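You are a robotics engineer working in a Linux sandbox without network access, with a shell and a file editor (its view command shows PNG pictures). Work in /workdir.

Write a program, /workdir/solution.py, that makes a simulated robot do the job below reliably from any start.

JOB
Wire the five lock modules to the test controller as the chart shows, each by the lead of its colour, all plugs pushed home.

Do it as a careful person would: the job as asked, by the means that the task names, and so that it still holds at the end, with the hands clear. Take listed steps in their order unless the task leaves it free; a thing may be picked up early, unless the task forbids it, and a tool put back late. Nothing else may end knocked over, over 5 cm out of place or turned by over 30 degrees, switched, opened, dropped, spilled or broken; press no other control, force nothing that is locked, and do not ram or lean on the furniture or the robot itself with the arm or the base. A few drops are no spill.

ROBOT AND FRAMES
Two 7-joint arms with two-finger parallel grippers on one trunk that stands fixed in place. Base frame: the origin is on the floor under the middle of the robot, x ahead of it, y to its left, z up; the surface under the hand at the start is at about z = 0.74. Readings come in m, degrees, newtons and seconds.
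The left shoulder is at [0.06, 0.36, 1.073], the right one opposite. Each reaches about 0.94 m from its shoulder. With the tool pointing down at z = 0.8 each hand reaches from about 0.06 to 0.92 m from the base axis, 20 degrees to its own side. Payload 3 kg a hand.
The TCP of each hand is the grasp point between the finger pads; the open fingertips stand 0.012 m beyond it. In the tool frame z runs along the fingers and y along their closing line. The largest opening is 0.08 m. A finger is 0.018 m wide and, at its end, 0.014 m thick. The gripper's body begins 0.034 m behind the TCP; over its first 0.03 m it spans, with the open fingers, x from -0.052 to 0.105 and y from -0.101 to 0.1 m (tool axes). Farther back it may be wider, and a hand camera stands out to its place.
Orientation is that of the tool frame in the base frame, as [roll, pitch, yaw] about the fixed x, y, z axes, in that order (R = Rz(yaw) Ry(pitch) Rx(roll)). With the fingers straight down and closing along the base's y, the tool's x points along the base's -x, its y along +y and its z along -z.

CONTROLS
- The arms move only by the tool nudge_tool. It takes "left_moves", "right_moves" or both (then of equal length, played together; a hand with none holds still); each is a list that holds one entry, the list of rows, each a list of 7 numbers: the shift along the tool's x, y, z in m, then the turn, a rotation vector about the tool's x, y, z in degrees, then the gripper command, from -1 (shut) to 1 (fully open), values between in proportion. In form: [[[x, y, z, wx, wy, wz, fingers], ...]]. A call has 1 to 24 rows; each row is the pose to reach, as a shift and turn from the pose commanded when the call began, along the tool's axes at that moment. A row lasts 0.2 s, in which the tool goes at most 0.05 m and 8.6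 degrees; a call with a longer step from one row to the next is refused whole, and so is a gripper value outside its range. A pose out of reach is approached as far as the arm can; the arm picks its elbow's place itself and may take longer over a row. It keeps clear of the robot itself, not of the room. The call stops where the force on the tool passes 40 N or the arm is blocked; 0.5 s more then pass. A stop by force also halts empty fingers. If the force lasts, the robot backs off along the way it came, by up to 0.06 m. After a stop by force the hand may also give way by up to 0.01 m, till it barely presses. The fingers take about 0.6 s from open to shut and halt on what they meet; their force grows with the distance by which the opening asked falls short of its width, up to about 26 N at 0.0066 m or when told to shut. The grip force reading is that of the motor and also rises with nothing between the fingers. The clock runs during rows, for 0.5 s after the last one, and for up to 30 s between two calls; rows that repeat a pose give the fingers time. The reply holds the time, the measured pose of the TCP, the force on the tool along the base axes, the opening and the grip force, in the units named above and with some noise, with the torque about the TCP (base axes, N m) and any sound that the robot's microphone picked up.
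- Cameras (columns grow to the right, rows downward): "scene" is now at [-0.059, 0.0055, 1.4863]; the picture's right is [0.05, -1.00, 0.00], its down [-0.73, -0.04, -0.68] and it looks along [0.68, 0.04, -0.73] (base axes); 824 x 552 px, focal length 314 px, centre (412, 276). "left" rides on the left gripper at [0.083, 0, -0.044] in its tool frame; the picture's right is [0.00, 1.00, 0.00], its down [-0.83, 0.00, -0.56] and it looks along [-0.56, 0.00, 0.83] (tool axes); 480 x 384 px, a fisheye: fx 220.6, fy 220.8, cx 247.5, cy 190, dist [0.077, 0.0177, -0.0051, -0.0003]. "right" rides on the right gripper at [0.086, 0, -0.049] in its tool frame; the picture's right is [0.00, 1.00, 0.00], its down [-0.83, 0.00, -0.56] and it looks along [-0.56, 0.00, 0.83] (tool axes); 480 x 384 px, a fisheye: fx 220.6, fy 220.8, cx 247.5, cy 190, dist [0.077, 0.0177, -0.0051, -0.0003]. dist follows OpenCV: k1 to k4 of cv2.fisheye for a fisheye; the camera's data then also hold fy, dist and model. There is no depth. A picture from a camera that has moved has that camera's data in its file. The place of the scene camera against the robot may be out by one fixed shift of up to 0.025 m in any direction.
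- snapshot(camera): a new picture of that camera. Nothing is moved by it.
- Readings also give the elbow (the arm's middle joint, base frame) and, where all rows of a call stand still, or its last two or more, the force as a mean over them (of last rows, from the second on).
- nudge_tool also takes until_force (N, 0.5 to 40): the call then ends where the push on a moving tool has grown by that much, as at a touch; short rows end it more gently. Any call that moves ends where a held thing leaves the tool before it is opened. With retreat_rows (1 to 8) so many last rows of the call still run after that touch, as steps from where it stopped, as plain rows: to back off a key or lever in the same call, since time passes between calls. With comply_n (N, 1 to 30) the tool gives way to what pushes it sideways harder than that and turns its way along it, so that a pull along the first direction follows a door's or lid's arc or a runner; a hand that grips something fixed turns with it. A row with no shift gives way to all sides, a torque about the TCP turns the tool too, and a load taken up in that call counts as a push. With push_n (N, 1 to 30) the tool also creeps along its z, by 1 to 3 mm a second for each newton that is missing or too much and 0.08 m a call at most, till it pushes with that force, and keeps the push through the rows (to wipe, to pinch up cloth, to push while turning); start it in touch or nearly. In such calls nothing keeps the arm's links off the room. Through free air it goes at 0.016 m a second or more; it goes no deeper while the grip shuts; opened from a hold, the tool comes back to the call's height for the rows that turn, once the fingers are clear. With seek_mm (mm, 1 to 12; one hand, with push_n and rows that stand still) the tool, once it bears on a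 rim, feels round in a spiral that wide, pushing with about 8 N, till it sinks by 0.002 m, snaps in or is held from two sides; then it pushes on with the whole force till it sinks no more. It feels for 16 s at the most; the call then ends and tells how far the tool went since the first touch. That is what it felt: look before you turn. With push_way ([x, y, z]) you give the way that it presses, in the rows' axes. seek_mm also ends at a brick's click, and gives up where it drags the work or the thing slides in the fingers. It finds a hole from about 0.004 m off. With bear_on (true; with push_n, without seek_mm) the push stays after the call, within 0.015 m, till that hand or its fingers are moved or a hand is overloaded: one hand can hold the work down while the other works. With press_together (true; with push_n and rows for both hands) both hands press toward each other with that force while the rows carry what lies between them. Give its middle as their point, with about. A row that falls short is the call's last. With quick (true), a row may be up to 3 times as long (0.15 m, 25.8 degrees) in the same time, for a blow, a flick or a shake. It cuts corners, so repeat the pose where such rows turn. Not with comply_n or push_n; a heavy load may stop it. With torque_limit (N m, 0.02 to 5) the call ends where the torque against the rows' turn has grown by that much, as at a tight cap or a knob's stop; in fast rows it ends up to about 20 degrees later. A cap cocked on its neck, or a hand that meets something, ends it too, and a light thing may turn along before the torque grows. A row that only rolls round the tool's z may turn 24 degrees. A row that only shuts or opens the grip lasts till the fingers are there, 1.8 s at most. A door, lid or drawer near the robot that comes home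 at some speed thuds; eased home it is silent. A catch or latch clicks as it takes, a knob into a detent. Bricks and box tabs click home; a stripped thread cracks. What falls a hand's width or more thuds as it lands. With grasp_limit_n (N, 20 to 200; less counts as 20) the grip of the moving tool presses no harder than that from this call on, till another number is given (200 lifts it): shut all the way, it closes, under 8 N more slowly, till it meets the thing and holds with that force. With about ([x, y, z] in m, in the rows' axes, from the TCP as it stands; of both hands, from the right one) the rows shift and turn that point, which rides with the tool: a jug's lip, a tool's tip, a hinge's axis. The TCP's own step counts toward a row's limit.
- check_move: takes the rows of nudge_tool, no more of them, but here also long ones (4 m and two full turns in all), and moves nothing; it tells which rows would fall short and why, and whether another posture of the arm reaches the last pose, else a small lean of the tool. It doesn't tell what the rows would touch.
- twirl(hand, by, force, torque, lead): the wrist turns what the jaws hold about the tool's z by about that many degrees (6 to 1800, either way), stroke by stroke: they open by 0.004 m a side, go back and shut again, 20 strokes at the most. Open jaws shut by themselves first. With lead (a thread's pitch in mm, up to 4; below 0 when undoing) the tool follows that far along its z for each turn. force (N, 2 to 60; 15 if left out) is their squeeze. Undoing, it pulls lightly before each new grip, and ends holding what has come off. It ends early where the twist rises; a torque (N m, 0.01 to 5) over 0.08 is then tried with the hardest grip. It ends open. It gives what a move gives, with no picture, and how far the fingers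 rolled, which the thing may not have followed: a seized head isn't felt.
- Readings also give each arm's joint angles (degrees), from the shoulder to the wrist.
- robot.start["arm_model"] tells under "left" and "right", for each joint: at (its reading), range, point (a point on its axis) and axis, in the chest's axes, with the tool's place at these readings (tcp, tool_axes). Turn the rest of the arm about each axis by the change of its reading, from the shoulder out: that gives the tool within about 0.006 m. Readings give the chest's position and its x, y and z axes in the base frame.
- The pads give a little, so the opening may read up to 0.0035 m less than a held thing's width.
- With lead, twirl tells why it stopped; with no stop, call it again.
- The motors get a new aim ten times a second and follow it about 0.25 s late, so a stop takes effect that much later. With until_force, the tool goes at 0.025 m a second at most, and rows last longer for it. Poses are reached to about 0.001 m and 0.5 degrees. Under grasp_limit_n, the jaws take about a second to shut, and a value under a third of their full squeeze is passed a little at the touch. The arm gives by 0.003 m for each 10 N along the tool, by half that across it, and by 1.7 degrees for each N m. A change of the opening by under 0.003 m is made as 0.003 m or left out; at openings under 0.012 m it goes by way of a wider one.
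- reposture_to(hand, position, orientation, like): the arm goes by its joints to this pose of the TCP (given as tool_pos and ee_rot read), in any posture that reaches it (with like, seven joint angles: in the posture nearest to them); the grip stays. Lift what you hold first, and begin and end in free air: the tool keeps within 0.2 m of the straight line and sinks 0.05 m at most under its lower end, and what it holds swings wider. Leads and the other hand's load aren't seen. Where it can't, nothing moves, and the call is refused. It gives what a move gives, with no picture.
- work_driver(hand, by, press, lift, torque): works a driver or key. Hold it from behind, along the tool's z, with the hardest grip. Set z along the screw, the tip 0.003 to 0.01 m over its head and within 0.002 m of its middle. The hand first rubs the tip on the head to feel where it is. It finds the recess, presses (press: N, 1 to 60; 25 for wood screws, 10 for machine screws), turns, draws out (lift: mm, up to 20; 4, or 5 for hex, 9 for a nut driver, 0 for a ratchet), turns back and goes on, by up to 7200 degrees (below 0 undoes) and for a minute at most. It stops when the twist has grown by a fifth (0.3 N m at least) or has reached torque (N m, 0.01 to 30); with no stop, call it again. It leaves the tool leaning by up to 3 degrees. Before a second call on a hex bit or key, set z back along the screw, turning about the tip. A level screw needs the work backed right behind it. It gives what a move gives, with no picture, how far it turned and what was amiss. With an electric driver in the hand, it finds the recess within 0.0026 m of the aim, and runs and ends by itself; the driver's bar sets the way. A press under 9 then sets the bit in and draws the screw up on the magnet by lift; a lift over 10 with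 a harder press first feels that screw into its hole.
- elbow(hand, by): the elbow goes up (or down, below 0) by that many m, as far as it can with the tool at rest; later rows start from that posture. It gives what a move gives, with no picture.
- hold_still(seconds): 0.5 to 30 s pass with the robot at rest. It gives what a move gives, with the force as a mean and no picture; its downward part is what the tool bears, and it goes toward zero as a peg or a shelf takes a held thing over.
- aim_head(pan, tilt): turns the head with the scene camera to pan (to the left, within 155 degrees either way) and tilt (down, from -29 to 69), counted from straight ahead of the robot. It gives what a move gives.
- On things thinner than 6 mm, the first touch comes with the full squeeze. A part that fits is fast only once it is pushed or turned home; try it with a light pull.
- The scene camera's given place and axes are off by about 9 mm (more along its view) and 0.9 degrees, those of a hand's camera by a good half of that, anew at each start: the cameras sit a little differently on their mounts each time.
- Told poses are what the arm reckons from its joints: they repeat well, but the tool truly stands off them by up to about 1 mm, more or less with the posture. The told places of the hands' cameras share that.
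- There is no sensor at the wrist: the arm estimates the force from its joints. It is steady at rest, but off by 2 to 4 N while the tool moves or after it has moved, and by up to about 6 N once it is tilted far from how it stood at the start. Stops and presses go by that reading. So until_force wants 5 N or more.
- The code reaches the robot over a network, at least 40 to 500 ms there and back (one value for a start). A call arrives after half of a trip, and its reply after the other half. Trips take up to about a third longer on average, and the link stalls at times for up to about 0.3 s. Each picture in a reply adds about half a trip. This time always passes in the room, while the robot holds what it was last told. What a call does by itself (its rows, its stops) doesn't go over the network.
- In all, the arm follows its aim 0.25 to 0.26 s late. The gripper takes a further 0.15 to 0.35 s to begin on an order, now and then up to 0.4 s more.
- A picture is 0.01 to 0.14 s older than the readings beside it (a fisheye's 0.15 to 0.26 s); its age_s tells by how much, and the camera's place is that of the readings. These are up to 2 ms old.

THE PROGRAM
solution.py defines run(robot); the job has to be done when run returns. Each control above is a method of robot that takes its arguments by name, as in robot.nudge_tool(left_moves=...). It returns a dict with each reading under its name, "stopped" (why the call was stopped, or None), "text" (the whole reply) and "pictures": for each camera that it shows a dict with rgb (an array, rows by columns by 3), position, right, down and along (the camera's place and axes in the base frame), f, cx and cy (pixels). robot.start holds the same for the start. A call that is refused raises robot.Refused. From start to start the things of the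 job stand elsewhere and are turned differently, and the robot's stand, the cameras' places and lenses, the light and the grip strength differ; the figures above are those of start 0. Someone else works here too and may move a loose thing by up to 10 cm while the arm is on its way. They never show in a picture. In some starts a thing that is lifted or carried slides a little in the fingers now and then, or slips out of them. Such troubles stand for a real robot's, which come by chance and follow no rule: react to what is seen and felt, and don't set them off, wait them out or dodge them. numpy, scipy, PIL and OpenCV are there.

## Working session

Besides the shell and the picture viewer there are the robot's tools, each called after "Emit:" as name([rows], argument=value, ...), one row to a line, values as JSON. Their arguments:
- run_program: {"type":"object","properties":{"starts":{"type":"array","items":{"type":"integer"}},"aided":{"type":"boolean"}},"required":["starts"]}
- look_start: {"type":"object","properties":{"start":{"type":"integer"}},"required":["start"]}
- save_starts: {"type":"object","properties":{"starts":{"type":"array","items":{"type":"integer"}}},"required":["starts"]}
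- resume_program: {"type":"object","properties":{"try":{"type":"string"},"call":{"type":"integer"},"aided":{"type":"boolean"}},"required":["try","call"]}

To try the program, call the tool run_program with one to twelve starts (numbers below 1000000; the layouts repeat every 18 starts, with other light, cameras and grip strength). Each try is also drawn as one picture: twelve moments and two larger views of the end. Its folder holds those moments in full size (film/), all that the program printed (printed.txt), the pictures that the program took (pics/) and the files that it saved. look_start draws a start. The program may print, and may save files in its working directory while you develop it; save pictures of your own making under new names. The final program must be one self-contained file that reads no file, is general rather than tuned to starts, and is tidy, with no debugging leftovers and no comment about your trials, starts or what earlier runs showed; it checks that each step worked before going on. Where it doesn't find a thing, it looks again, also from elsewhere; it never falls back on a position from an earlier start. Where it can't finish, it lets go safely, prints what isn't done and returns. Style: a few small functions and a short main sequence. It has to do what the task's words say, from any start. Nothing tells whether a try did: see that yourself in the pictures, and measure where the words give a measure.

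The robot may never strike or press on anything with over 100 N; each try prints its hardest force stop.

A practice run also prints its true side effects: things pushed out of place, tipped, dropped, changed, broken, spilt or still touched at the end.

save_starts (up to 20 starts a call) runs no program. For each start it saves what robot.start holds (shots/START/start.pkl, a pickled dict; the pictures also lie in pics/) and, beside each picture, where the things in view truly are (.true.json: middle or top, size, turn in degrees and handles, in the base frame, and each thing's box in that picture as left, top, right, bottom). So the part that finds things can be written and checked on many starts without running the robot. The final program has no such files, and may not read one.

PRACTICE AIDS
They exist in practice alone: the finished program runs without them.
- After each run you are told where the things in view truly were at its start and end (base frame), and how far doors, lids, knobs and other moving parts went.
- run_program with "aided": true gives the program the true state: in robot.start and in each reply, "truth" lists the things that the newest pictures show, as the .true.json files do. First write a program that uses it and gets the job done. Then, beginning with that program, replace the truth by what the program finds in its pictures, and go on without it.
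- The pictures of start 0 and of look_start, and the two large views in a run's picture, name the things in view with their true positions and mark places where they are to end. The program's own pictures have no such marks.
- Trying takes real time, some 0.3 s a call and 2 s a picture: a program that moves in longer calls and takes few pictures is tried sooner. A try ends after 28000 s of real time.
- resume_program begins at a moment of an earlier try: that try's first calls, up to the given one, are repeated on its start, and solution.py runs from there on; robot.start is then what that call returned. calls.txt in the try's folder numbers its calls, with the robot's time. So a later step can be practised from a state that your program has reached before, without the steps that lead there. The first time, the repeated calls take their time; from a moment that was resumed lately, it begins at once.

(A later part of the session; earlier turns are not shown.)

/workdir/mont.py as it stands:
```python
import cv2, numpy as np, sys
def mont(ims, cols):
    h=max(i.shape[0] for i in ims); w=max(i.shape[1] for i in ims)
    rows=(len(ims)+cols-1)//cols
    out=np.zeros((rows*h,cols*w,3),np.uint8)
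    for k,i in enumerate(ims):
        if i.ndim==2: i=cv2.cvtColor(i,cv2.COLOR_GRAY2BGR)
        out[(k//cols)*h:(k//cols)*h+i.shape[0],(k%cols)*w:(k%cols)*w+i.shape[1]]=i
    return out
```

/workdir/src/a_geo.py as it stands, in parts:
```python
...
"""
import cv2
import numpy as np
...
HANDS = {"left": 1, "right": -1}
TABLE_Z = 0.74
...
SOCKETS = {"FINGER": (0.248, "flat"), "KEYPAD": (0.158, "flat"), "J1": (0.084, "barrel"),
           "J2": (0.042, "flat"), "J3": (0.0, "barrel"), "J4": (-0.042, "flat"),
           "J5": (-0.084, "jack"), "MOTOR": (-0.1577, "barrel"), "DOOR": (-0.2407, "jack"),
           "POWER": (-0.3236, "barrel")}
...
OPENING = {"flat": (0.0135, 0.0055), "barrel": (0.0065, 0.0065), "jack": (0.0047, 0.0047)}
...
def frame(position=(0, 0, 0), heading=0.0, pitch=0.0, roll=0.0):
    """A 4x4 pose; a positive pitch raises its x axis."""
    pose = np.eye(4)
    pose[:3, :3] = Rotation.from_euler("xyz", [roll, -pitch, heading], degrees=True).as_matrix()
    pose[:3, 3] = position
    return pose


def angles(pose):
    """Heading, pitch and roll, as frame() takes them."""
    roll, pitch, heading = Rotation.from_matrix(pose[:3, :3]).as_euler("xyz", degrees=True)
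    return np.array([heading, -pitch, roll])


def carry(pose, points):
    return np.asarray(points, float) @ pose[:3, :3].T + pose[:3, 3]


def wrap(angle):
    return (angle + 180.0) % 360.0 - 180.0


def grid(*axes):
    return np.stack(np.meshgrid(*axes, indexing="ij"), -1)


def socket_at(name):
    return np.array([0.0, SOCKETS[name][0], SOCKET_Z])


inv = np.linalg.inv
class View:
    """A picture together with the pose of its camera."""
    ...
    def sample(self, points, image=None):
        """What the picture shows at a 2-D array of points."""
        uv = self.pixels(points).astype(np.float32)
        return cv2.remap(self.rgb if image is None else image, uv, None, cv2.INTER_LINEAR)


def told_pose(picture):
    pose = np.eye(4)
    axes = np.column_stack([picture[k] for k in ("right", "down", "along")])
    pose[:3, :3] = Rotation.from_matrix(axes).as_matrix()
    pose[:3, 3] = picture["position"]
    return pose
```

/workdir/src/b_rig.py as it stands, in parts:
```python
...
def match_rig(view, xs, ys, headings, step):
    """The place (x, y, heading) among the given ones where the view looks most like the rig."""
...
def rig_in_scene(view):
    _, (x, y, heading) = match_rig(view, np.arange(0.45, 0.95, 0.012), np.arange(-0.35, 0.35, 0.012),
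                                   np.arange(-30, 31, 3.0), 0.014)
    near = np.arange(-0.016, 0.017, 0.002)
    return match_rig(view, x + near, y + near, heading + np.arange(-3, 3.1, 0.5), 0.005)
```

```bash
cd /workdir; cat > src/c_cell.py <<'E'

# ---------------------------------------------------------------- the robot

TURN_OVER = np.diag([-1.0, 1.0, -1.0, 1.0])


class Cell:
    """The robot in the bench frame. A hand's pose has its origin at the TCP, x pointing away
    from the camera, y along the closing line and z from the fingers up to the wrist."""

    def __init__(self, robot):
        self.robot, self.state = robot, robot.start
        self.bench = {hand: frame((0, 0, TABLE_Z)) for hand in HANDS}
        self.lens_fix = {hand: np.eye(4) for hand in HANDS}
        self.fingers = {hand: 0.08 for hand in HANDS}
        self.sounds = ""

    def pose(self, hand):
        tool = np.eye(4)
        tool[:3, :3] = Rotation.from_euler("xyz", self.state[hand + "_ee_rot"], degrees=True).as_matrix()
        tool[:3, 3] = self.state[hand + "_tool_pos"]
        return inv(self.bench[hand]) @ tool @ TURN_OVER

    def width(self, hand):
        return self.state[hand + "_grip_width"]

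    def nudge(self, poses, **options):
        """One call; poses holds each moving hand's rows, as poses relative to the present one."""
        moves = {}
        for hand, steps in poses.items():
            steps = [TURN_OVER @ step @ TURN_OVER for step in steps]
            moves[hand + "_moves"] = [[[*step[:3, 3].tolist(),
                                        *Rotation.from_matrix(step[:3, :3]).as_rotvec(degrees=True).tolist(),
                                        self.fingers[hand] / 0.04 - 1] for step in steps]]
        self.state = self.robot.nudge_tool(**moves, **options)
        self.sounds += str(self.state.get("heard", ""))
        return not self.state["stopped"]

    def move(self, paths, step=0.045, **options):
        """Takes each hand through its list of poses; False if something stopped it."""
        begin = {hand: self.pose(hand) for hand in paths}
        rows = {hand: rows_along([begin[hand], *path], step) for hand, path in paths.items()}
        count = max(len(r) for r in rows.values())
        rows = {hand: r + r[-1:] * (count - len(r)) for hand, r in rows.items()}
        for k in range(0, count, 24):
            if not self.nudge({h: [inv(begin[h]) @ p for p in r[k:k + 24]] for h, r in rows.items()}, **options):
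                return False
            begin = {hand: r[k:k + 24][-1] for hand, r in rows.items()}
        return True

    def grip(self, hand, opening):
        self.fingers[hand] = opening
        self.nudge({hand: [np.eye(4)]})
        return self.width(hand)

    def look(self, hand):
        """A picture from a hand's camera, once the picture has caught up with the arm."""
        time.sleep(0.25)
        picture = self.robot.snapshot(camera=hand)["pictures"][hand]
        return View(picture, self.camera(hand, picture))

    def camera(self, hand, picture):
        return inv(self.bench[hand]) @ told_pose(picture) @ self.lens_fix[hand]


def rows_along(poses, step):
    """Poses in straight lines through the given ones; the heading never passes through 180."""
    rows = []
    for a, b in zip(poses, poses[1:]):
        shift, turn = b[:3, 3] - a[:3, 3], angles(b) - angles(a)
        count = int(max(np.linalg.norm(shift) / step, np.linalg.norm(turn) / 8.0)) + 1
        rows += [frame(a[:3, 3] + shift * k, *(angles(a) + turn * k)) for k in np.arange(1, count + 1) / count]
    return rows

E
cat > src/d_cal.py <<'E'

# ---------------------------------------------------------------- calibration

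def pad_points(cell, hand):
    y = cell.width(hand) / 2 + 0.0055
    return carry(cell.pose(hand), [[0.0007, y, -0.004], [0.0007, -y, -0.004]])


def find_pads(view, expected):
    """The pixels of the two black pads against the table, or None."""
    light = cv2.GaussianBlur(view.rgb.max(2), (0, 0), 0.7)
    found = []
    for u, v in view.pixels(expected).astype(int):
        window = light[v - 55:v + 55, u - 45:u + 45]
        dark = np.percentile(window, 4)
        mask = ndimage.binary_opening(window < dark + 0.33 * (np.median(window) - dark), np.ones((3, 3)))
        blobs, _ = ndimage.label(mask)
        sizes = np.bincount(blobs[mask], minlength=2)
        if not 650 < sizes.max() < 2200:
            return None
        found.append(np.array(ndimage.center_of_mass(blobs == sizes.argmax()))[::-1] + (u - 45, v - 55))
    return np.array(found)


def find_socket(view, name, reach=0.007):
    """The middle of an empty socket, in the plane of the rig's face, or None."""
    res, (width, height) = 0.0002, OPENING[SOCKETS[name][1]]
    points = socket_at(name) + grid([0.0], *(np.arange(-n, n + 1) * res for n in (
        round((reach + width / 2 + 0.002) / res), round((reach + height / 2 + 0.002) / res))))[0]
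    light = np.log(view.sample(points).mean(2) + 4)
    model = np.zeros((round(width / res) + 20 | 1, round(height / res) + 20 | 1), np.float32)
    model[10:-10, 10:-10] = -1
    if SOCKETS[name][1] != "flat":
        model[np.linalg.norm(np.indices(model.shape) - len(model) // 2, axis=0) * res > width / 2] = 0
    match = cv2.matchTemplate(light, cv2.GaussianBlur(model, (0, 0), 2.5), cv2.TM_CCOEFF_NORMED)
    i, j = np.unravel_index(match.argmax(), match.shape)
    if match[i, j] < 0.65 or not (0 < i < match.shape[0] - 1 and 0 < j < match.shape[1] - 1):
        return None
    return points[i + model.shape[0] // 2, j + model.shape[1] // 2]


def sockets_seen(view):
    """(name, pixel) of the sockets that are near, face the camera and lie clear of the fingers."""
    seen = []
    for name in SOCKETS:
        way = socket_at(name) - view.pose[:3, 3]
        if abs(way[1]) < 0.9 * way[0] and view.pixels(socket_at(name))[1] < 232:
            point = find_socket(view, name)
            if point is not None:
                seen.append((name, view.pixels(point)))
    return seen


def adjust(cell, hand, pads, sockets):
    """Fits the camera's seat and the bench frame to the sightings; gives the error in pixels.

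    pads is (view, base-frame points, pixels); sockets holds (view, name, pixel).
    """
    def misses(p):
        fix, bench = frame(p[:3], *p[3:6]), frame(p[6:9], p[9])
        view, points, pixels = pads
        errors = [view.pixels(points, told_pose(view.picture) @ fix) - pixels]
        errors += [v.pixels(carry(bench, socket_at(name)), told_pose(v.picture) @ fix) - pixel
                   for v, name, pixel in sockets]
        priors = [p[:3] / 0.02, p[3:6] / 0.5, (p[6:] - start[6:]) / [1, 1, np.inf, 100], [(p[8] - TABLE_Z) / 0.0012]]
        return np.concatenate([np.vstack(errors).ravel() / 0.5, *priors])

    start = np.concatenate([np.zeros(6), cell.bench[hand][:3, 3], angles(cell.bench[hand])[:1]])
    fit = least_squares(misses, start, loss="soft_l1", f_scale=2.0, x_scale=[0.002] * 3 + [1] * 3 + [0.002] * 3 + [1])
    cell.lens_fix[hand], cell.bench[hand] = frame(fit.x[:3], *fit.x[3:6]), frame(fit.x[6:9], fit.x[9])
    return 0.5 * np.median(np.abs(fit.fun[:-11]))


def sight_pads(cell):
    """Each hand's pads as its camera shows them, looked at again over other spots if need be."""
    pads = {}
    for x, y in ((-0.19, 0.30), (-0.21, 0.38), (-0.17, 0.22)):
        cell.move({hand: [frame((x, side * y, 0.065), 0, -15)] for hand, side in HANDS.items()})
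        for hand in HANDS.keys() - pads.keys():
            view, points = cell.look(hand), pad_points(cell, hand)
            pixels = find_pads(view, points)
            if pixels is not None:
                pads[hand] = view, carry(cell.bench[hand], points), pixels
        if len(pads) == 2:
            return pads
    raise GiveUp("the cameras can't be calibrated")


def calibrate(cell):
    """Finds the rig, and where each hand's camera truly sits, from its pads and the sockets."""
    picture = cell.state["pictures"]["scene"]
    score, (x, y, heading) = rig_in_scene(View(picture, told_pose(picture)))
    dbg("scene", score, x, y, heading)
    cell.bench = {hand: frame((x, y, TABLE_Z), heading) for hand in HANDS}
    pads, sockets = sight_pads(cell), {hand: [] for hand in HANDS}
    far, near = (-0.11, 0.115), (-0.075, 0.075)
    for places in ({"left": (far, 0.14), "right": (far, -0.16)},
                   {"left": (near, 0.02), "right": (near, -0.26)},
                   {"left": (near, 0.21), "right": (near, -0.06)}):
        cell.move({hand: [frame((x, y, z), 0, 15)] for hand, ((x, z), y) in places.items()})
        for hand in HANDS:
            view = cell.look(hand)
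            if not sockets[hand]:
                adjust(cell, hand, pads[hand], [])
                cell.bench[hand] = rig_from_hand(View(view.picture, told_pose(view.picture) @ cell.lens_fix[hand]), cell.bench[hand])
                view.pose = cell.camera(hand, view.picture)
            sockets[hand] += [(view, *seen) for seen in sockets_seen(view)]
            error = adjust(cell, hand, pads[hand], sockets[hand])
            dbg("cal", hand, len(sockets[hand]), error, cell.lens_fix[hand][:3, 3] * 1000, angles(cell.lens_fix[hand]), cell.bench[hand][:3, 3] * 1000, angles(cell.bench[hand])[0])

E
cat >> src/b_rig.py <<'E'

def rig_from_hand(view, rough):
    """The bench frame from a hand's view of the rig (posed in the base frame) and a rough one."""
    (x, y), heading = rough[:2, 3], angles(rough)[0]
    for reach, step, turns in ((0.05, 0.005, np.arange(-4, 4.1, 2)), (0.006, 0.001, np.arange(-1.5, 1.6, 0.5))):
        near = np.arange(-reach, reach + step / 2, step)
        score, (x, y, heading) = match_rig(view, x + near, y + near, heading + turns, 0.005)
    dbg("hand rig", score, x, y, heading)
    return frame((x, y, TABLE_Z), heading)

E
sed -i 's/^import cv2$/import time\n\nimport cv2/' src/a_geo.py
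cat >> src/a_geo.py <<'E'

class GiveUp(Exception):
    """The job can't be finished."""

E
cat > src/dev.py <<'E'

import pickle, os
LOG = []
CELL = []
def fmt(a):
    if isinstance(a, np.ndarray): return np.array2string(np.round(a, 4 if np.abs(a).max(initial=0) < 1.5 else 1), separator=',', suppress_small=True).replace(' ', '').replace('\n', '')
    if isinstance(a, (float, np.floating)): return '%.4g' % a
    return str(a)
def dbg(*a):
    print('[%5.1f]' % (CELL[0].state['time'] if CELL else 0), *[fmt(x) for x in a])
def hook(cell):
    CELL.append(cell); cell.truth = []
    look = cell.look
    def look2(hand):
        import sys
        view = look(hand)
        f = sys._getframe(1)
        tag = f.f_code.co_name if not f.f_code.co_name.startswith('<') else f.f_back.f_code.co_name
        LOG.append(dict(hand=hand, tag=tag, pic=view.picture, pose=view.pose.copy(), grip=cell.pose(hand), width=cell.width(hand), bench=cell.bench[hand].copy(), time=cell.state['time'], truth=cell.truth))
        view.k = len(LOG) - 1
        return view
    cell.look = look2
    class Spy:
        def __init__(s, r): s.r = r; s.n = 0
        def __getattr__(s, name):
            a = getattr(s.r, name)
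            if not callable(a) or name == 'Refused': return a
            def call(**kw):
                r = a(**kw); s.n += 1
                if name == 'snapshot': cell.truth = r.get('truth', [])
                if r.get('stopped') or r.get('heard'):
                    dbg('   call', s.n, name, str(r.get('stopped'))[:110], r.get('heard', ''), [v for k, v in r.items() if 'first touch' in k])
                return r
            return call
    cell.robot = Spy(cell.robot)
def true_plugs(cell, hand, truth=None):
    out = []
    for t in (cell.truth if truth is None else truth):
        if t['name'].endswith('plug'):
            col = t['name'].split()[0]
            p = inv(cell.bench[hand]) @ frame(t['centre'], t['yaw'] + 90, t['tilt'] - 90)
            out.append((col, p @ frame((-0.002 if col == 'green' else 0, 0, 0))))
    return out
def save_log():
    pickle.dump(LOG, open('log.pkl', 'wb'))
E
cat > ex7.py <<'E'

def run(robot):
    cell=Cell(robot); hook(cell); t0=time.time()
    try:
        calibrate(cell)
        cell.fingers={h:0.0 for h in HANDS}
        cell.move({h:[frame((-0.13,s*0.27,0.21),0,-15)] for h,s in HANDS.items()})
        def survey():
            for h in HANDS: cell.look(h)
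        survey()
        P=true_plugs(cell,'left',robot.start['truth']); P=[(c,p) for c,p in P]
        for col in ('white','green'):
            if col=='green' and len(LOG)>0 and int(robot.start['left_tool_pos'][0]*1e4)%2: col='blue'
            tg={h:max([p for c,p in P if c==col],key=lambda p:s*p[1,3]) for h,s in HANDS.items()}
            cell.fingers={h:0.024 for h in HANDS}
            G={}
            for h,s in HANDS.items():
                p=tg[h]; hd=angles(p)[0]
                if p[0,3]>-0.11: G[h]=(frame((*p[:2,3],0),np.clip(wrap(hd-s*90),-10,10)),22)
                else: G[h]=(frame((*p[:2,3],0),hd),12)
            cell.move({h:[g@frame((0.035 if t==12 else 0.0,0,0.085))] for h,(g,t) in G.items()})
            def look():
                for h in HANDS: cell.look(h)
            look()
            cell.move({h:[g@frame((0,0,0.045),0,t)] for h,(g,t) in G.items()})
            def hover():
                for h in HANDS: cell.look(h)
            hover()
            cell.move({h:[g@frame((0,0,0.085),0,t)] for h,(g,t) in G.items()})
        dbg('wall',time.time()-t0)
    finally:
        save_log()
E
cat src/a_geo.py src/b_rig.py src/c_cell.py src/d_cal.py src/dev.py ex7.py > solution.py
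```

```text
(no output)
```

Emit:
run_program(starts=[4,5,14,16], aided=true)

```text
start 4: the program ran to its end; ended at 45 s after 29 calls; force stops 0; side effects: none; picture: runs/008_start4/film.png
truly, at the start (base frame, m): white lead middle [0.459, -0.063, 0.742]; white plug middle [0.448, 0.197, 0.746], turned 2.0 degrees; white plug middle [0.466, -0.323, 0.746], turned -178.0 degrees; red lead middle [0.398, -0.068, 0.742]; red plug middle [0.385, 0.193, 0.746], turned 3.0 degrees; red plug middle [0.409, -0.328, 0.746], turned -177.0 degrees; blue lead middle [0.555, -0.039, 0.742]; blue plug middle [0.555, 0.221, 0.746], turned 0.0 degrees; blue plug middle [0.553, -0.3, 0.746], turned 180.0 degrees; green lead middle [0.42, 0.154, 0.742]; green plug middle [0.422, 0.417, 0.746], turned -1.0 degrees; green plug middle [0.414, -0.109, 0.746], turned 179.0 degrees; yellow lead middle [0.514, 0.004, 0.742]; yellow plug middle [0.521, 0.264, 0.746], turned -2.0 degrees; yellow plug middle [0.503, -0.257, 0.746], turned 178.0 degrees; wiring chart middle [0.795, -0.048, 0.923], turned -88.0 degrees
truly, at the end (base frame, m): white lead middle [0.459, -0.063, 0.742]; white plug middle [0.448, 0.197, 0.746], turned 2.0 degrees; white plug middle [0.466, -0.323, 0.746], turned -178.0 degrees; red lead middle [0.398, -0.068, 0.742]; red plug middle [0.385, 0.193, 0.746], turned 3.0 degrees; red plug middle [0.409, -0.328, 0.746], turned -177.0 degrees; blue lead middle [0.555, -0.039, 0.742]; blue plug middle [0.555, 0.221, 0.746], turned 0.0 degrees; blue plug middle [0.553, -0.3, 0.746], turned 180.0 degrees; green lead middle [0.42, 0.154, 0.742]; green plug middle [0.422, 0.417, 0.746], turned -1.0 degrees; green plug middle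 [0.414, -0.109, 0.746], turned 179.0 degrees; yellow lead middle [0.514, 0.004, 0.742]; yellow plug middle [0.521, 0.264, 0.746], turned -2.0 degrees; yellow plug middle [0.503, -0.257, 0.746], turned 178.0 degrees; wiring chart middle [0.795, -0.048, 0.923], turned -88.0 degrees
[  0.0] scene 0.7031 0.576 0.042 0
[  9.7] hand rig 0.3074 0.575 0.051 1.5
[  9.7] cal left 0 0.1598 [3.3,-1.8,-9.6] [1.3515,-0.3764,-0.0008] [575.,51.,740.] 1.5
[  9.7] hand rig 0.2869 0.594 0.037 -1.5
[  9.7] cal right 0 0.05516 [4.8,2.3,-0.7] [0.3342,-0.142,-0.0026] [594.,37.,740.] -1.5
[ 14.3] hand rig 0.3348 0.631 0.055 5.5
[ 14.3] cal left 0 0.1598 [3.3,-1.8,-9.6] [1.3515,-0.3764,-0.0008] [631.,55.,740.] 5.5
[ 14.3] hand rig 0.2618 0.578 0.032 3.5
[ 14.3] cal right 0 0.05516 [4.8,2.3,-0.7] [0.3342,-0.142,-0.0026] [578.,32.,740.] 3.5
[ 19.2] hand rig 0.2005 0.585 0.044 1.5
[ 19.2] cal left 0 0.1598 [3.3,-1.8,-9.6] [1.3515,-0.3764,-0.0008] [585.,44.,740.] 1.5
[ 19.2] hand rig 0.3062 0.599 0.038 -1.5
[ 19.2] cal right 0 0.05516 [4.8,2.3,-0.7] [0.3342,-0.142,-0.0026] [599.,38.,740.] -1.5
[ 44.4] wall 61.3

start 5: the program ran to its end; ended at 48 s after 29 calls; force stops 0; side effects: none; picture: runs/008_start5/film.png
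truly, at the start (base frame, m): white lead middle [0.6, -0.159, 0.743]; white plug middle [0.574, 0.1, 0.746], turned 5.0 degrees; white plug middle [0.621, -0.418, 0.746], turned -175.0 degrees; red lead middle [0.489, -0.125, 0.742]; red plug middle [0.477, 0.131, 0.746], turned 9.0 degrees; red plug middle [0.487, -0.383, 0.746], turned 179.0 degrees; blue lead middle [0.659, -0.072, 0.742]; blue plug middle [0.657, 0.188, 0.746], turned 0.0 degrees; blue plug middle [0.656, -0.333, 0.746], turned 180.0 degrees; green lead middle [0.475, -0.028, 0.743]; green plug middle [0.506, 0.23, 0.746], turned -5.0 degrees; green plug middle [0.464, -0.287, 0.746], turned -180.0 degrees; yellow lead middle [0.571, -0.042, 0.742]; yellow plug middle [0.619, 0.214, 0.746], turned -8.0 degrees; yellow plug middle [0.518, -0.297, 0.746], turned 169.0 degrees; wiring chart middle [0.876, -0.075, 0.923], turned -88.0 degrees
truly, at the end (base frame, m): white lead middle [0.6, -0.159, 0.743]; white plug middle [0.574, 0.1, 0.746], turned 5.0 degrees; white plug middle [0.621, -0.418, 0.746], turned -175.0 degrees; red lead middle [0.489, -0.125, 0.742]; red plug middle [0.477, 0.131, 0.746], turned 9.0 degrees; red plug middle [0.487, -0.383, 0.746], turned 179.0 degrees; blue lead middle [0.659, -0.072, 0.742]; blue plug middle [0.657, 0.188, 0.746], turned 0.0 degrees; blue plug middle [0.656, -0.333, 0.746], turned 180.0 degrees; green lead middle [0.475, -0.028, 0.743]; green plug middle [0.506, 0.23, 0.746], turned -5.0 degrees; green plug middle [0.464, -0.287, 0.746], turned -180.0 degrees; yellow lead middle [0.571, -0.042, 0.742]; yellow plug middle [0.619, 0.214, 0.746], turned -8.0 degrees; yellow plug middle [0.518, -0.297, 0.746], turned 169.0 degrees; wiring chart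 middle [0.876, -0.075, 0.923], turned -88.0 degrees
[  0.0] scene 0.6734 0.696 -0.002 -0.5
[ 10.2] hand rig 0.2746 0.687 -0.013 5
[ 10.2] cal left 0 0.02785 [-1.7,4.,-1.8] [-0.1641,0.0685,-0.0046] [687.,-13.,740.] 5
[ 10.2] hand rig 0.2301 0.691 -0.009 -4
[ 10.2] cal right 0 0.05398 [0.4,2.2,6.2] [-0.3424,0.1481,0.0008] [691.,-9.,740.] -4
[ 15.4] hand rig 0.2909 0.698 -0.01 0
[ 15.4] cal left 0 0.02785 [-1.7,4.,-1.8] [-0.1641,0.0685,-0.0046] [698.,-10.,740.] 0
[ 15.4] hand rig 0.2269 0.687 -0.02 -4
[ 15.4] cal right 0 0.05398 [0.4,2.2,6.2] [-0.3424,0.1481,0.0008] [687.,-20.,740.] -4
[ 20.6] hand rig 0.1995 0.667 0.001 -0.5
[ 20.6] cal left 0 0.02785 [-1.7,4.,-1.8] [-0.1641,0.0685,-0.0046] [667.,1.,740.] -0.5
[ 20.6] hand rig 0.2499 0.697 -0.01 -0.5
[ 20.6] cal right 0 0.05398 [0.4,2.2,6.2] [-0.3424,0.1481,0.0008] [697.,-10.,740.] -0.5
[ 47.5] wall 63.13

start 14: the program ran to its end; ended at 36 s after 29 calls; force stops 0; side effects: none; picture: runs/008_start14/film.png
truly, at the start (base frame, m): white lead middle [0.484, -0.146, 0.743]; white plug middle [0.464, 0.112, 0.746], turned 5.0 degrees; white plug middle [0.496, -0.403, 0.746], turned -180.0 degrees; red lead middle [0.435, -0.159, 0.745]; red plug middle [0.451, 0.09, 0.746], turned 16.0 degrees; red plug middle [0.4, -0.414, 0.746], turned 180.0 degrees; blue lead middle [0.528, -0.105, 0.742]; blue plug middle [0.52, 0.156, 0.746], turned 2.0 degrees; blue plug middle [0.533, -0.365, 0.746], turned -178.0 degrees; green lead middle [0.403, 0.022, 0.742]; green plug middle [0.375, 0.282, 0.746], turned 6.0 degrees; green plug middle [0.429, -0.237, 0.746], turned -179.0 degrees; yellow lead middle [0.477, 0.012, 0.744]; yellow plug middle [0.474, 0.273, 0.746], turned 0.0 degrees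; yellow plug middle [0.456, -0.246, 0.746], turned 168.0 degrees; wiring chart middle [0.855, 0.021, 0.923], turned -98.0 degrees
truly, at the end (base frame, m): white lead middle [0.484, -0.146, 0.743]; white plug middle [0.464, 0.112, 0.746], turned 5.0 degrees; white plug middle [0.496, -0.403, 0.746], turned -180.0 degrees; red lead middle [0.435, -0.159, 0.745]; red plug middle [0.451, 0.09, 0.746], turned 16.0 degrees; red plug middle [0.4, -0.414, 0.746], turned 180.0 degrees; blue lead middle [0.528, -0.105, 0.742]; blue plug middle [0.52, 0.156, 0.746], turned 2.0 degrees; blue plug middle [0.533, -0.365, 0.746], turned -178.0 degrees; green lead middle [0.403, 0.022, 0.742]; green plug middle [0.375, 0.282, 0.746], turned 6.0 degrees; green plug middle [0.429, -0.237, 0.746], turned -179.0 degrees; yellow lead middle [0.477, 0.012, 0.744]; yellow plug middle [0.474, 0.273, 0.746], turned 0.0 degrees; yellow plug middle [0.456, -0.246, 0.746], turned 168.0 degrees
[  0.0] scene 0.7302 0.57 -0.022 -0.5
[  9.0] hand rig 0.3735 0.585 -0.008 5
[  9.0] cal left 0 0.05181 [-0.5,-4.6,-7.9] [0.2739,-0.1256,0.001] [585.,-8.,740.] 5
[  9.0] hand rig 0.3016 0.587 -0.015 -0.5
[  9.0] cal right 0 0.03569 [2.,1.9,2.9] [-0.2181,0.093,-0.0004] [587.,-15.,740.] -0.5
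[ 13.1] hand rig 0.3616 0.631 -0.008 10.5
[ 13.1] cal left 0 0.05181 [-0.5,-4.6,-7.9] [0.2739,-0.1256,0.001] [631.,-8.,740.] 10.5
[ 13.1] hand rig 0.2813 0.585 -0.017 2.5
[ 13.1] cal right 0 0.03569 [2.,1.9,2.9] [-0.2181,0.093,-0.0004] [585.,-17.,740.] 2.5
[ 17.6] hand rig 0.2302 0.589 -0.005 5
[ 17.6] cal left 0 0.05181 [-0.5,-4.6,-7.9] [0.2739,-0.1256,0.001] [589.,-5.,740.] 5
[ 17.6] hand rig 0.2917 0.595 -0.011 1
[ 17.6] cal right 0 0.03569 [2.,1.9,2.9] [-0.2181,0.093,-0.0004] [595.,-11.,740.] 1
[ 35.5] wall 54.94

start 16: the program ran to its end; ended at 39 s after 29 calls; force stops 0; side effects: none; picture: runs/008_start16/film.png
truly, at the start (base frame, m): white lead middle [0.669, -0.116, 0.743]; white plug middle [0.655, 0.145, 0.746], turned 3.0 degrees; white plug middle [0.68, -0.376, 0.746], turned -177.0 degrees; red lead middle [0.502, -0.056, 0.742]; red plug middle [0.483, 0.204, 0.746], turned 4.0 degrees; red plug middle [0.517, -0.316, 0.746], turned -176.0 degrees; blue lead middle [0.593, -0.031, 0.742]; blue plug middle [0.577, 0.229, 0.746], turned 3.0 degrees; blue plug middle [0.605, -0.291, 0.746], turned -177.0 degrees; green lead middle [0.539, 0.135, 0.742]; green plug middle [0.538, 0.398, 0.746], turned 0.0 degrees; green plug middle [0.537, -0.128, 0.746], turned -180.0 degrees; yellow lead middle [0.621, 0.081, 0.742]; yellow plug middle [0.623, 0.341, 0.746], turned -2.0 degrees; yellow plug middle [0.641, -0.179, 0.746], turned -168.0 degrees; wiring chart middle [0.89, 0.053, 0.923], turned -88.0 degrees
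truly, at the end (base frame, m): white lead middle [0.669, -0.116, 0.743]; white plug middle [0.655, 0.145, 0.746], turned 3.0 degrees; white plug middle [0.68, -0.376, 0.746], turned -177.0 degrees; red lead middle [0.502, -0.056, 0.742]; red plug middle [0.483, 0.204, 0.746], turned 4.0 degrees; red plug middle [0.517, -0.316, 0.746], turned -176.0 degrees; blue lead middle [0.593, -0.031, 0.742]; blue plug middle [0.577, 0.229, 0.746], turned 3.0 degrees; blue plug middle [0.605, -0.291, 0.746], turned -177.0 degrees; green lead middle [0.539, 0.135, 0.742]; green plug middle [0.538, 0.398, 0.746], turned 0.0 degrees; green plug middle [0.537, -0.128, 0.746], turned -180.0 degrees; yellow lead middle [0.621, 0.081, 0.742]; yellow plug middle [0.623, 0.341, 0.746], turned -2.0 degrees; yellow plug middle [0.641, -0.179, 0.746], turned -168.0 degrees; wiring chart middle [0.89, 0.053, 0.923], turned -88.0 degrees
[  0.0] scene 0.7066 0.724 0.062 1
[  9.5] hand rig 0.2603 0.691 0.038 4.5
[  9.5] cal left 1 0.005552 [-0.,4.2,0.3] [-0.2029,0.085,-0.0036] [700.3,35.9,740.] 4.433
[  9.5] hand rig 0.3018 0.693 0.038 -1.5
[  9.5] cal right 5 0.05793 [2.1,-4.1,-1.5] [0.1812,-0.2367,0.046] [690.7,36.3,740.2] 0.4233
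[ 14.6] cal left 1 0.005551 [-0.,4.2,0.3] [-0.2029,0.085,-0.0036] [700.3,35.9,740.] 4.433
[ 14.6] cal right 5 0.05791 [2.1,-4.1,-1.5] [0.1811,-0.2367,0.046] [690.7,36.3,740.2] 0.4233
[ 17.6] cal left 1 0.005551 [-0.,4.2,0.3] [-0.2029,0.085,-0.0036] [700.3,35.9,740.] 4.433
[ 17.6] cal right 5 0.05791 [2.1,-4.1,-1.5] [0.1811,-0.2367,0.046] [690.7,36.3,740.2] 0.4233
[ 38.6] wall 54.73
```

```bash
cd /workdir; ls -la --time-style=full-iso runs/008_start*/log.pkl; cat > load.py <<'E'
import pickle,glob,sys
from mont import mont
for f in sorted(glob.glob('src/[a-y]_*.py')): exec(open(f).read())
exec(open('src/dev.py').read())
def L(run): return pickle.load(open(f'runs/{run}/log.pkl','rb'))
def V(l): return View(l['pic'],l['pose'])
def bgr(a): return np.clip(a,0,255).astype(np.uint8)[:,:,::-1].copy()
def label(im,t): cv2.putText(im,str(t),(4,14),0,0.5,(0,255,255),1); return im
E
python3 -c "
exec(open('load.py').read())
ims=[]
for s in (4,5):
    l=L(f'008_start{s}')
    for k in (0,2,3,4): ims.append(label(bgr(l[k]['pic']['rgb']),(s,k)))
cv2.imwrite('v/a.png',mont(ims,4))
"
```

```text
-rw-r--r-- 1 agent agent 10016990 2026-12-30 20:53:24.665824112 +0000 runs/008_start14/log.pkl
-rw-r--r-- 1 agent agent 10018124 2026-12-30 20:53:24.445824103 +0000 runs/008_start16/log.pkl
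-rw-r--r-- 1 agent agent 10018124 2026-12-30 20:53:31.029824381 +0000 runs/008_start4/log.pkl
-rw-r--r-- 1 agent agent 10018124 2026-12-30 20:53:32.865824458 +0000 runs/008_start5/log.pkl
```

View /workdir/v/a.png

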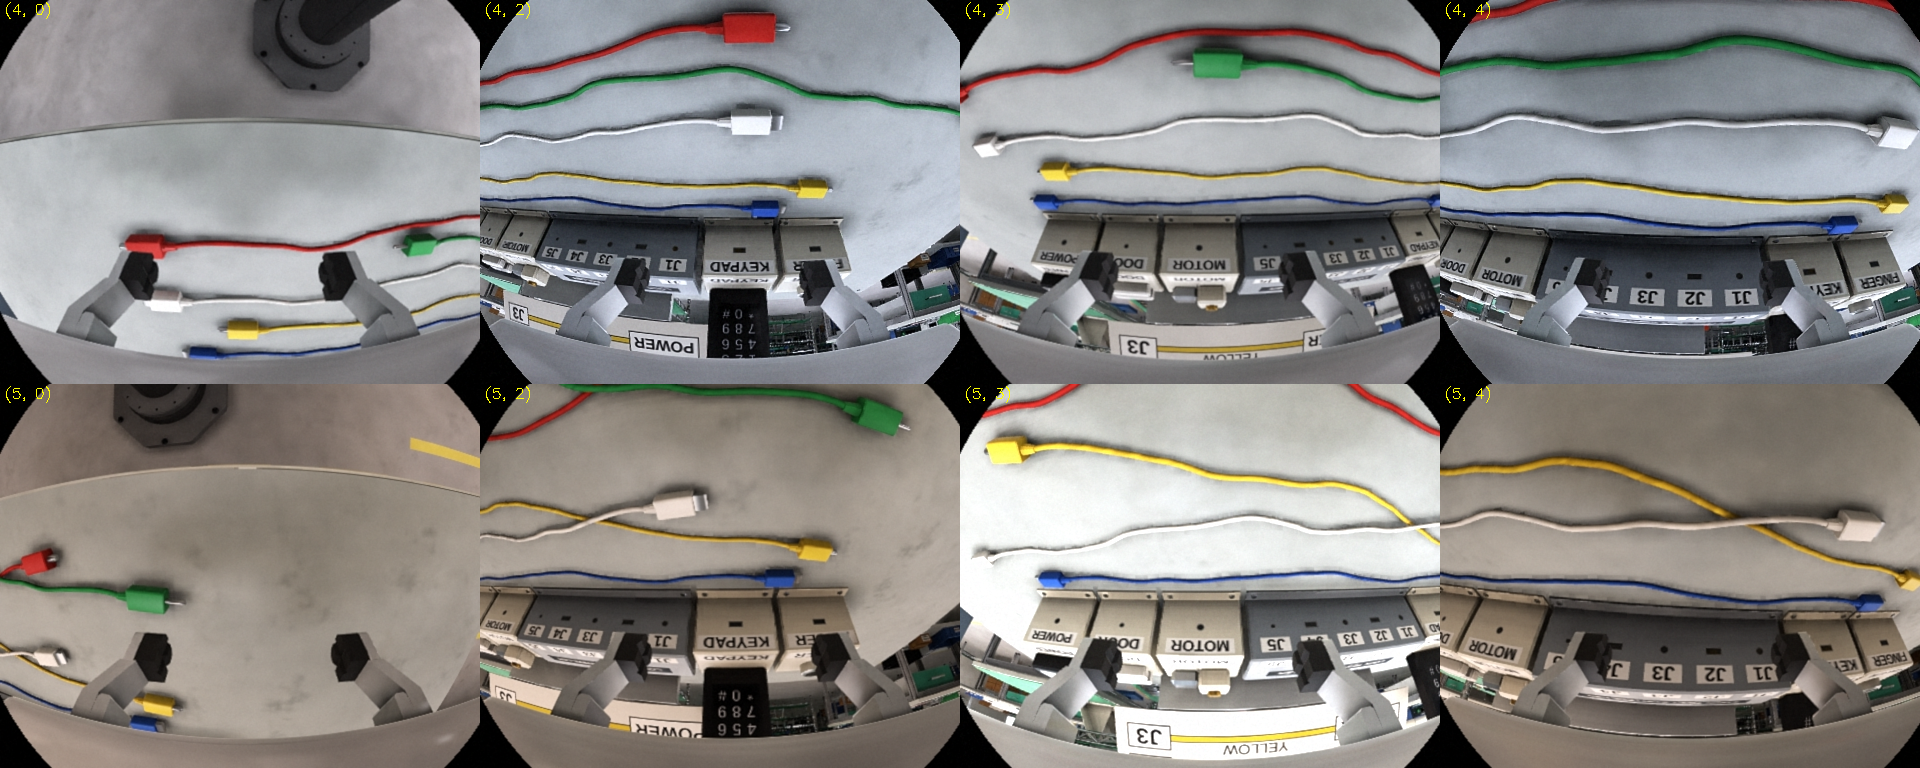

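```bash
cd /workdir && ls && ls src runs && cat src/a_geo.py src/b_rig.py
```

```text
ba.py
ba0.pkl
base.py
ex1.py
ex2.py
ex3.py
ex4.py
ex5.py
ex6.py
ex7.py
geo.py
load.py
mont.py
pics
runs
shots
solution.py
src
start0
t1.py
t2.py
t3.py
t4.py
v
runs:
002_start0
003_start0
004_start0
005_start0
006_start0
007_start0
008_start14
008_start16
008_start4
008_start5

src:
a_geo.py
b_rig.py
c_cell.py
d_cal.py
dev.py
"""Wires the five lock modules to the test controller.

Work is planned in the bench frame: its origin lies on the table under the controller's middle
socket, x runs into the sockets, y to the left, z up. Lengths are in m, angles in degrees.
"""
import time

import cv2
import numpy as np
from scipy import ndimage
from scipy.optimize import least_squares
from scipy.spatial.transform import Rotation

HANDS = {"left": 1, "right": -1}
TABLE_Z = 0.74

# The rig. Cases: (y of the middle, half width, height). Sockets: (y, kind).
CASES = {"FINGER": (0.248, 0.041, 0.065), "KEYPAD": (0.158, 0.042, 0.065),
         "controller": (0.0, 0.110, 0.069), "MOTOR": (-0.1577, 0.041, 0.065),
         "DOOR": (-0.2407, 0.034, 0.065), "POWER": (-0.3236, 0.041, 0.065)}
SOCKETS = {"FINGER": (0.248, "flat"), "KEYPAD": (0.158, "flat"), "J1": (0.084, "barrel"),
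           "J2": (0.042, "flat"), "J3": (0.0, "barrel"), "J4": (-0.042, "flat"),
           "J5": (-0.084, "jack"), "MOTOR": (-0.1577, "barrel"), "DOOR": (-0.2407, "jack"),
           "POWER": (-0.3236, "barrel")}
SOCKET_Z = 0.035
OPENING = {"flat": (0.0135, 0.0055), "barrel": (0.0065, 0.0065), "jack": (0.0047, 0.0047)}
PIN = {"flat": 0.008, "barrel": 0.009, "jack": 0.013}
BODY = np.array([0.026, 0.016, 0.012])


# ---------------------------------------------------------------- geometry

def frame(position=(0, 0, 0), heading=0.0, pitch=0.0, roll=0.0):
    """A 4x4 pose; a positive pitch raises its x axis."""
    pose = np.eye(4)
    pose[:3, :3] = Rotation.from_euler("xyz", [roll, -pitch, heading], degrees=True).as_matrix()
    pose[:3, 3] = position
    return pose


def angles(pose):
    """Heading, pitch and roll, as frame() takes them."""
    roll, pitch, heading = Rotation.from_matrix(pose[:3, :3]).as_euler("xyz", degrees=True)
    return np.array([heading, -pitch, roll])


def carry(pose, points):
    return np.asarray(points, float) @ pose[:3, :3].T + pose[:3, 3]


def wrap(angle):
    return (angle + 180.0) % 360.0 - 180.0


def grid(*axes):
    return np.stack(np.meshgrid(*axes, indexing="ij"), -1)


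def socket_at(name):
    return np.array([0.0, SOCKETS[name][0], SOCKET_Z])


inv = np.linalg.inv


class View:
    """A picture together with the pose of its camera."""

    def __init__(self, picture, pose):
        self.picture, self.pose = picture, pose
        self.rgb = picture["rgb"].astype(np.float32)
        self.centre = np.array([picture["cx"], picture["cy"]])
        self.focal = np.array([picture["f"], picture.get("fy", picture["f"])])

    def pixels(self, points, pose=None):
        p = carry(inv(self.pose if pose is None else pose), points)
        if "dist" not in self.picture:
            return self.centre + self.focal * p[..., :2] / p[..., 2:]
        r = np.hypot(p[..., :1], p[..., 1:2]) + 1e-12
        t = np.arctan2(r, p[..., 2:])
        bent = t * np.polyval([*self.picture["dist"][::-1], 1.0], t * t)
        return self.centre + self.focal * p[..., :2] / r * bent

    def sample(self, points, image=None):
        """What the picture shows at a 2-D array of points."""
        uv = self.pixels(points).astype(np.float32)
        return cv2.remap(self.rgb if image is None else image, uv, None, cv2.INTER_LINEAR)


def told_pose(picture):
    pose = np.eye(4)
    axes = np.column_stack([picture[k] for k in ("right", "down", "along")])
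    pose[:3, :3] = Rotation.from_matrix(axes).as_matrix()
    pose[:3, 3] = picture["position"]
    return pose


class GiveUp(Exception):
    """The job can't be finished."""


# ---------------------------------------------------------------- finding the rig

def rig_pattern(step):
    """Points on and round the rig, with the brightness and warmth that they should show."""
    rows = []
    for y in np.arange(-0.40, 0.33, step):
        case = next((n for n, (mid, half, _) in CASES.items() if abs(y - mid) < half), None)
        beside = not -0.366 < y < 0.29
        label = case == "controller" and abs((y + 0.021) % 0.042 - 0.021) < 0.015
        if beside:
            rows += [(x, y, 0.0, 0.6, 0.0) for x in (-0.02, 0.0, 0.02)]
            continue
        top = CASES[case][2] if case else 0.065
        front, lid, warm = {None: (0.15, 0.3, 0.0), "controller": (0.25, 0.5, -1.0)}.get(case, (0.45, 0.8, 1.0))
        rows += [(-0.022, y, 0.0, 0.6, 0.0)]
        rows += [(0.0, y, z, front, warm) for z in (0.012, 0.024, 0.043)]
        rows += [(0.0, y, 0.055, *((0.45, 0.0) if label else (front, warm))),
                 (0.013, y, top, *((0.85, 0.0) if label else (lid, warm))), (0.023, y, top, lid, warm)]
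        if case in ("KEYPAD", "POWER") and abs(y - CASES[case][0]) < 0.032:
            rows += [(0.044, y, z, 0.1, 0.0) for z in (0.10, 0.13)] if case == "KEYPAD" else [(0.025, y, 0.077, 0.1, 0.0)]
    rows = np.array(rows)
    return rows[:, :3], rows[:, 3:]


def match_rig(view, xs, ys, headings, step):
    """The place (x, y, heading) among the given ones where the view looks most like the rig."""
    points, wanted = rig_pattern(step)
    rgb = cv2.GaussianBlur(view.rgb, (0, 0), 0.8) + 8
    warmth = np.log(rgb[..., 0] / rgb[..., 2])
    looks = np.dstack([np.log(rgb.mean(2)), np.clip(warmth - np.median(warmth), -0.2, 0.2)])
    wanted = (wanted - wanted.mean(0)) / wanted.std(0)
    shifts = grid(xs, ys, [TABLE_Z]).reshape(-1, 1, 3)
    best = (-1.0, None)
    for heading in headings:
        seen = view.sample(shifts + carry(frame(heading=heading), points), looks)
        seen -= seen.mean(1, keepdims=True)
        score = ((seen * wanted).mean(1) / (seen.std(1) + 0.02)).mean(1)
        k = score.argmax()
        best = max(best, (score[k], (*shifts[k, 0, :2], heading)), key=lambda b: b[0])
    return best[0], np.array(best[1])


def rig_in_scene(view):
    _, (x, y, heading) = match_rig(view, np.arange(0.45, 0.95, 0.012), np.arange(-0.35, 0.35, 0.012),
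                                   np.arange(-30, 31, 3.0), 0.014)
    near = np.arange(-0.016, 0.017, 0.002)
    return match_rig(view, x + near, y + near, heading + np.arange(-3, 3.1, 0.5), 0.005)


def rig_from_hand(view, rough):
    """The bench frame from a hand's view of the rig (posed in the base frame) and a rough one."""
    (x, y), heading = rough[:2, 3], angles(rough)[0]
    for reach, step, turns in ((0.05, 0.005, np.arange(-4, 4.1, 2)), (0.006, 0.001, np.arange(-1.5, 1.6, 0.5))):
        near = np.arange(-reach, reach + step / 2, step)
        score, (x, y, heading) = match_rig(view, x + near, y + near, heading + turns, 0.005)
    dbg("hand rig", score, x, y, heading)
    return frame((x, y, TABLE_Z), heading)
```

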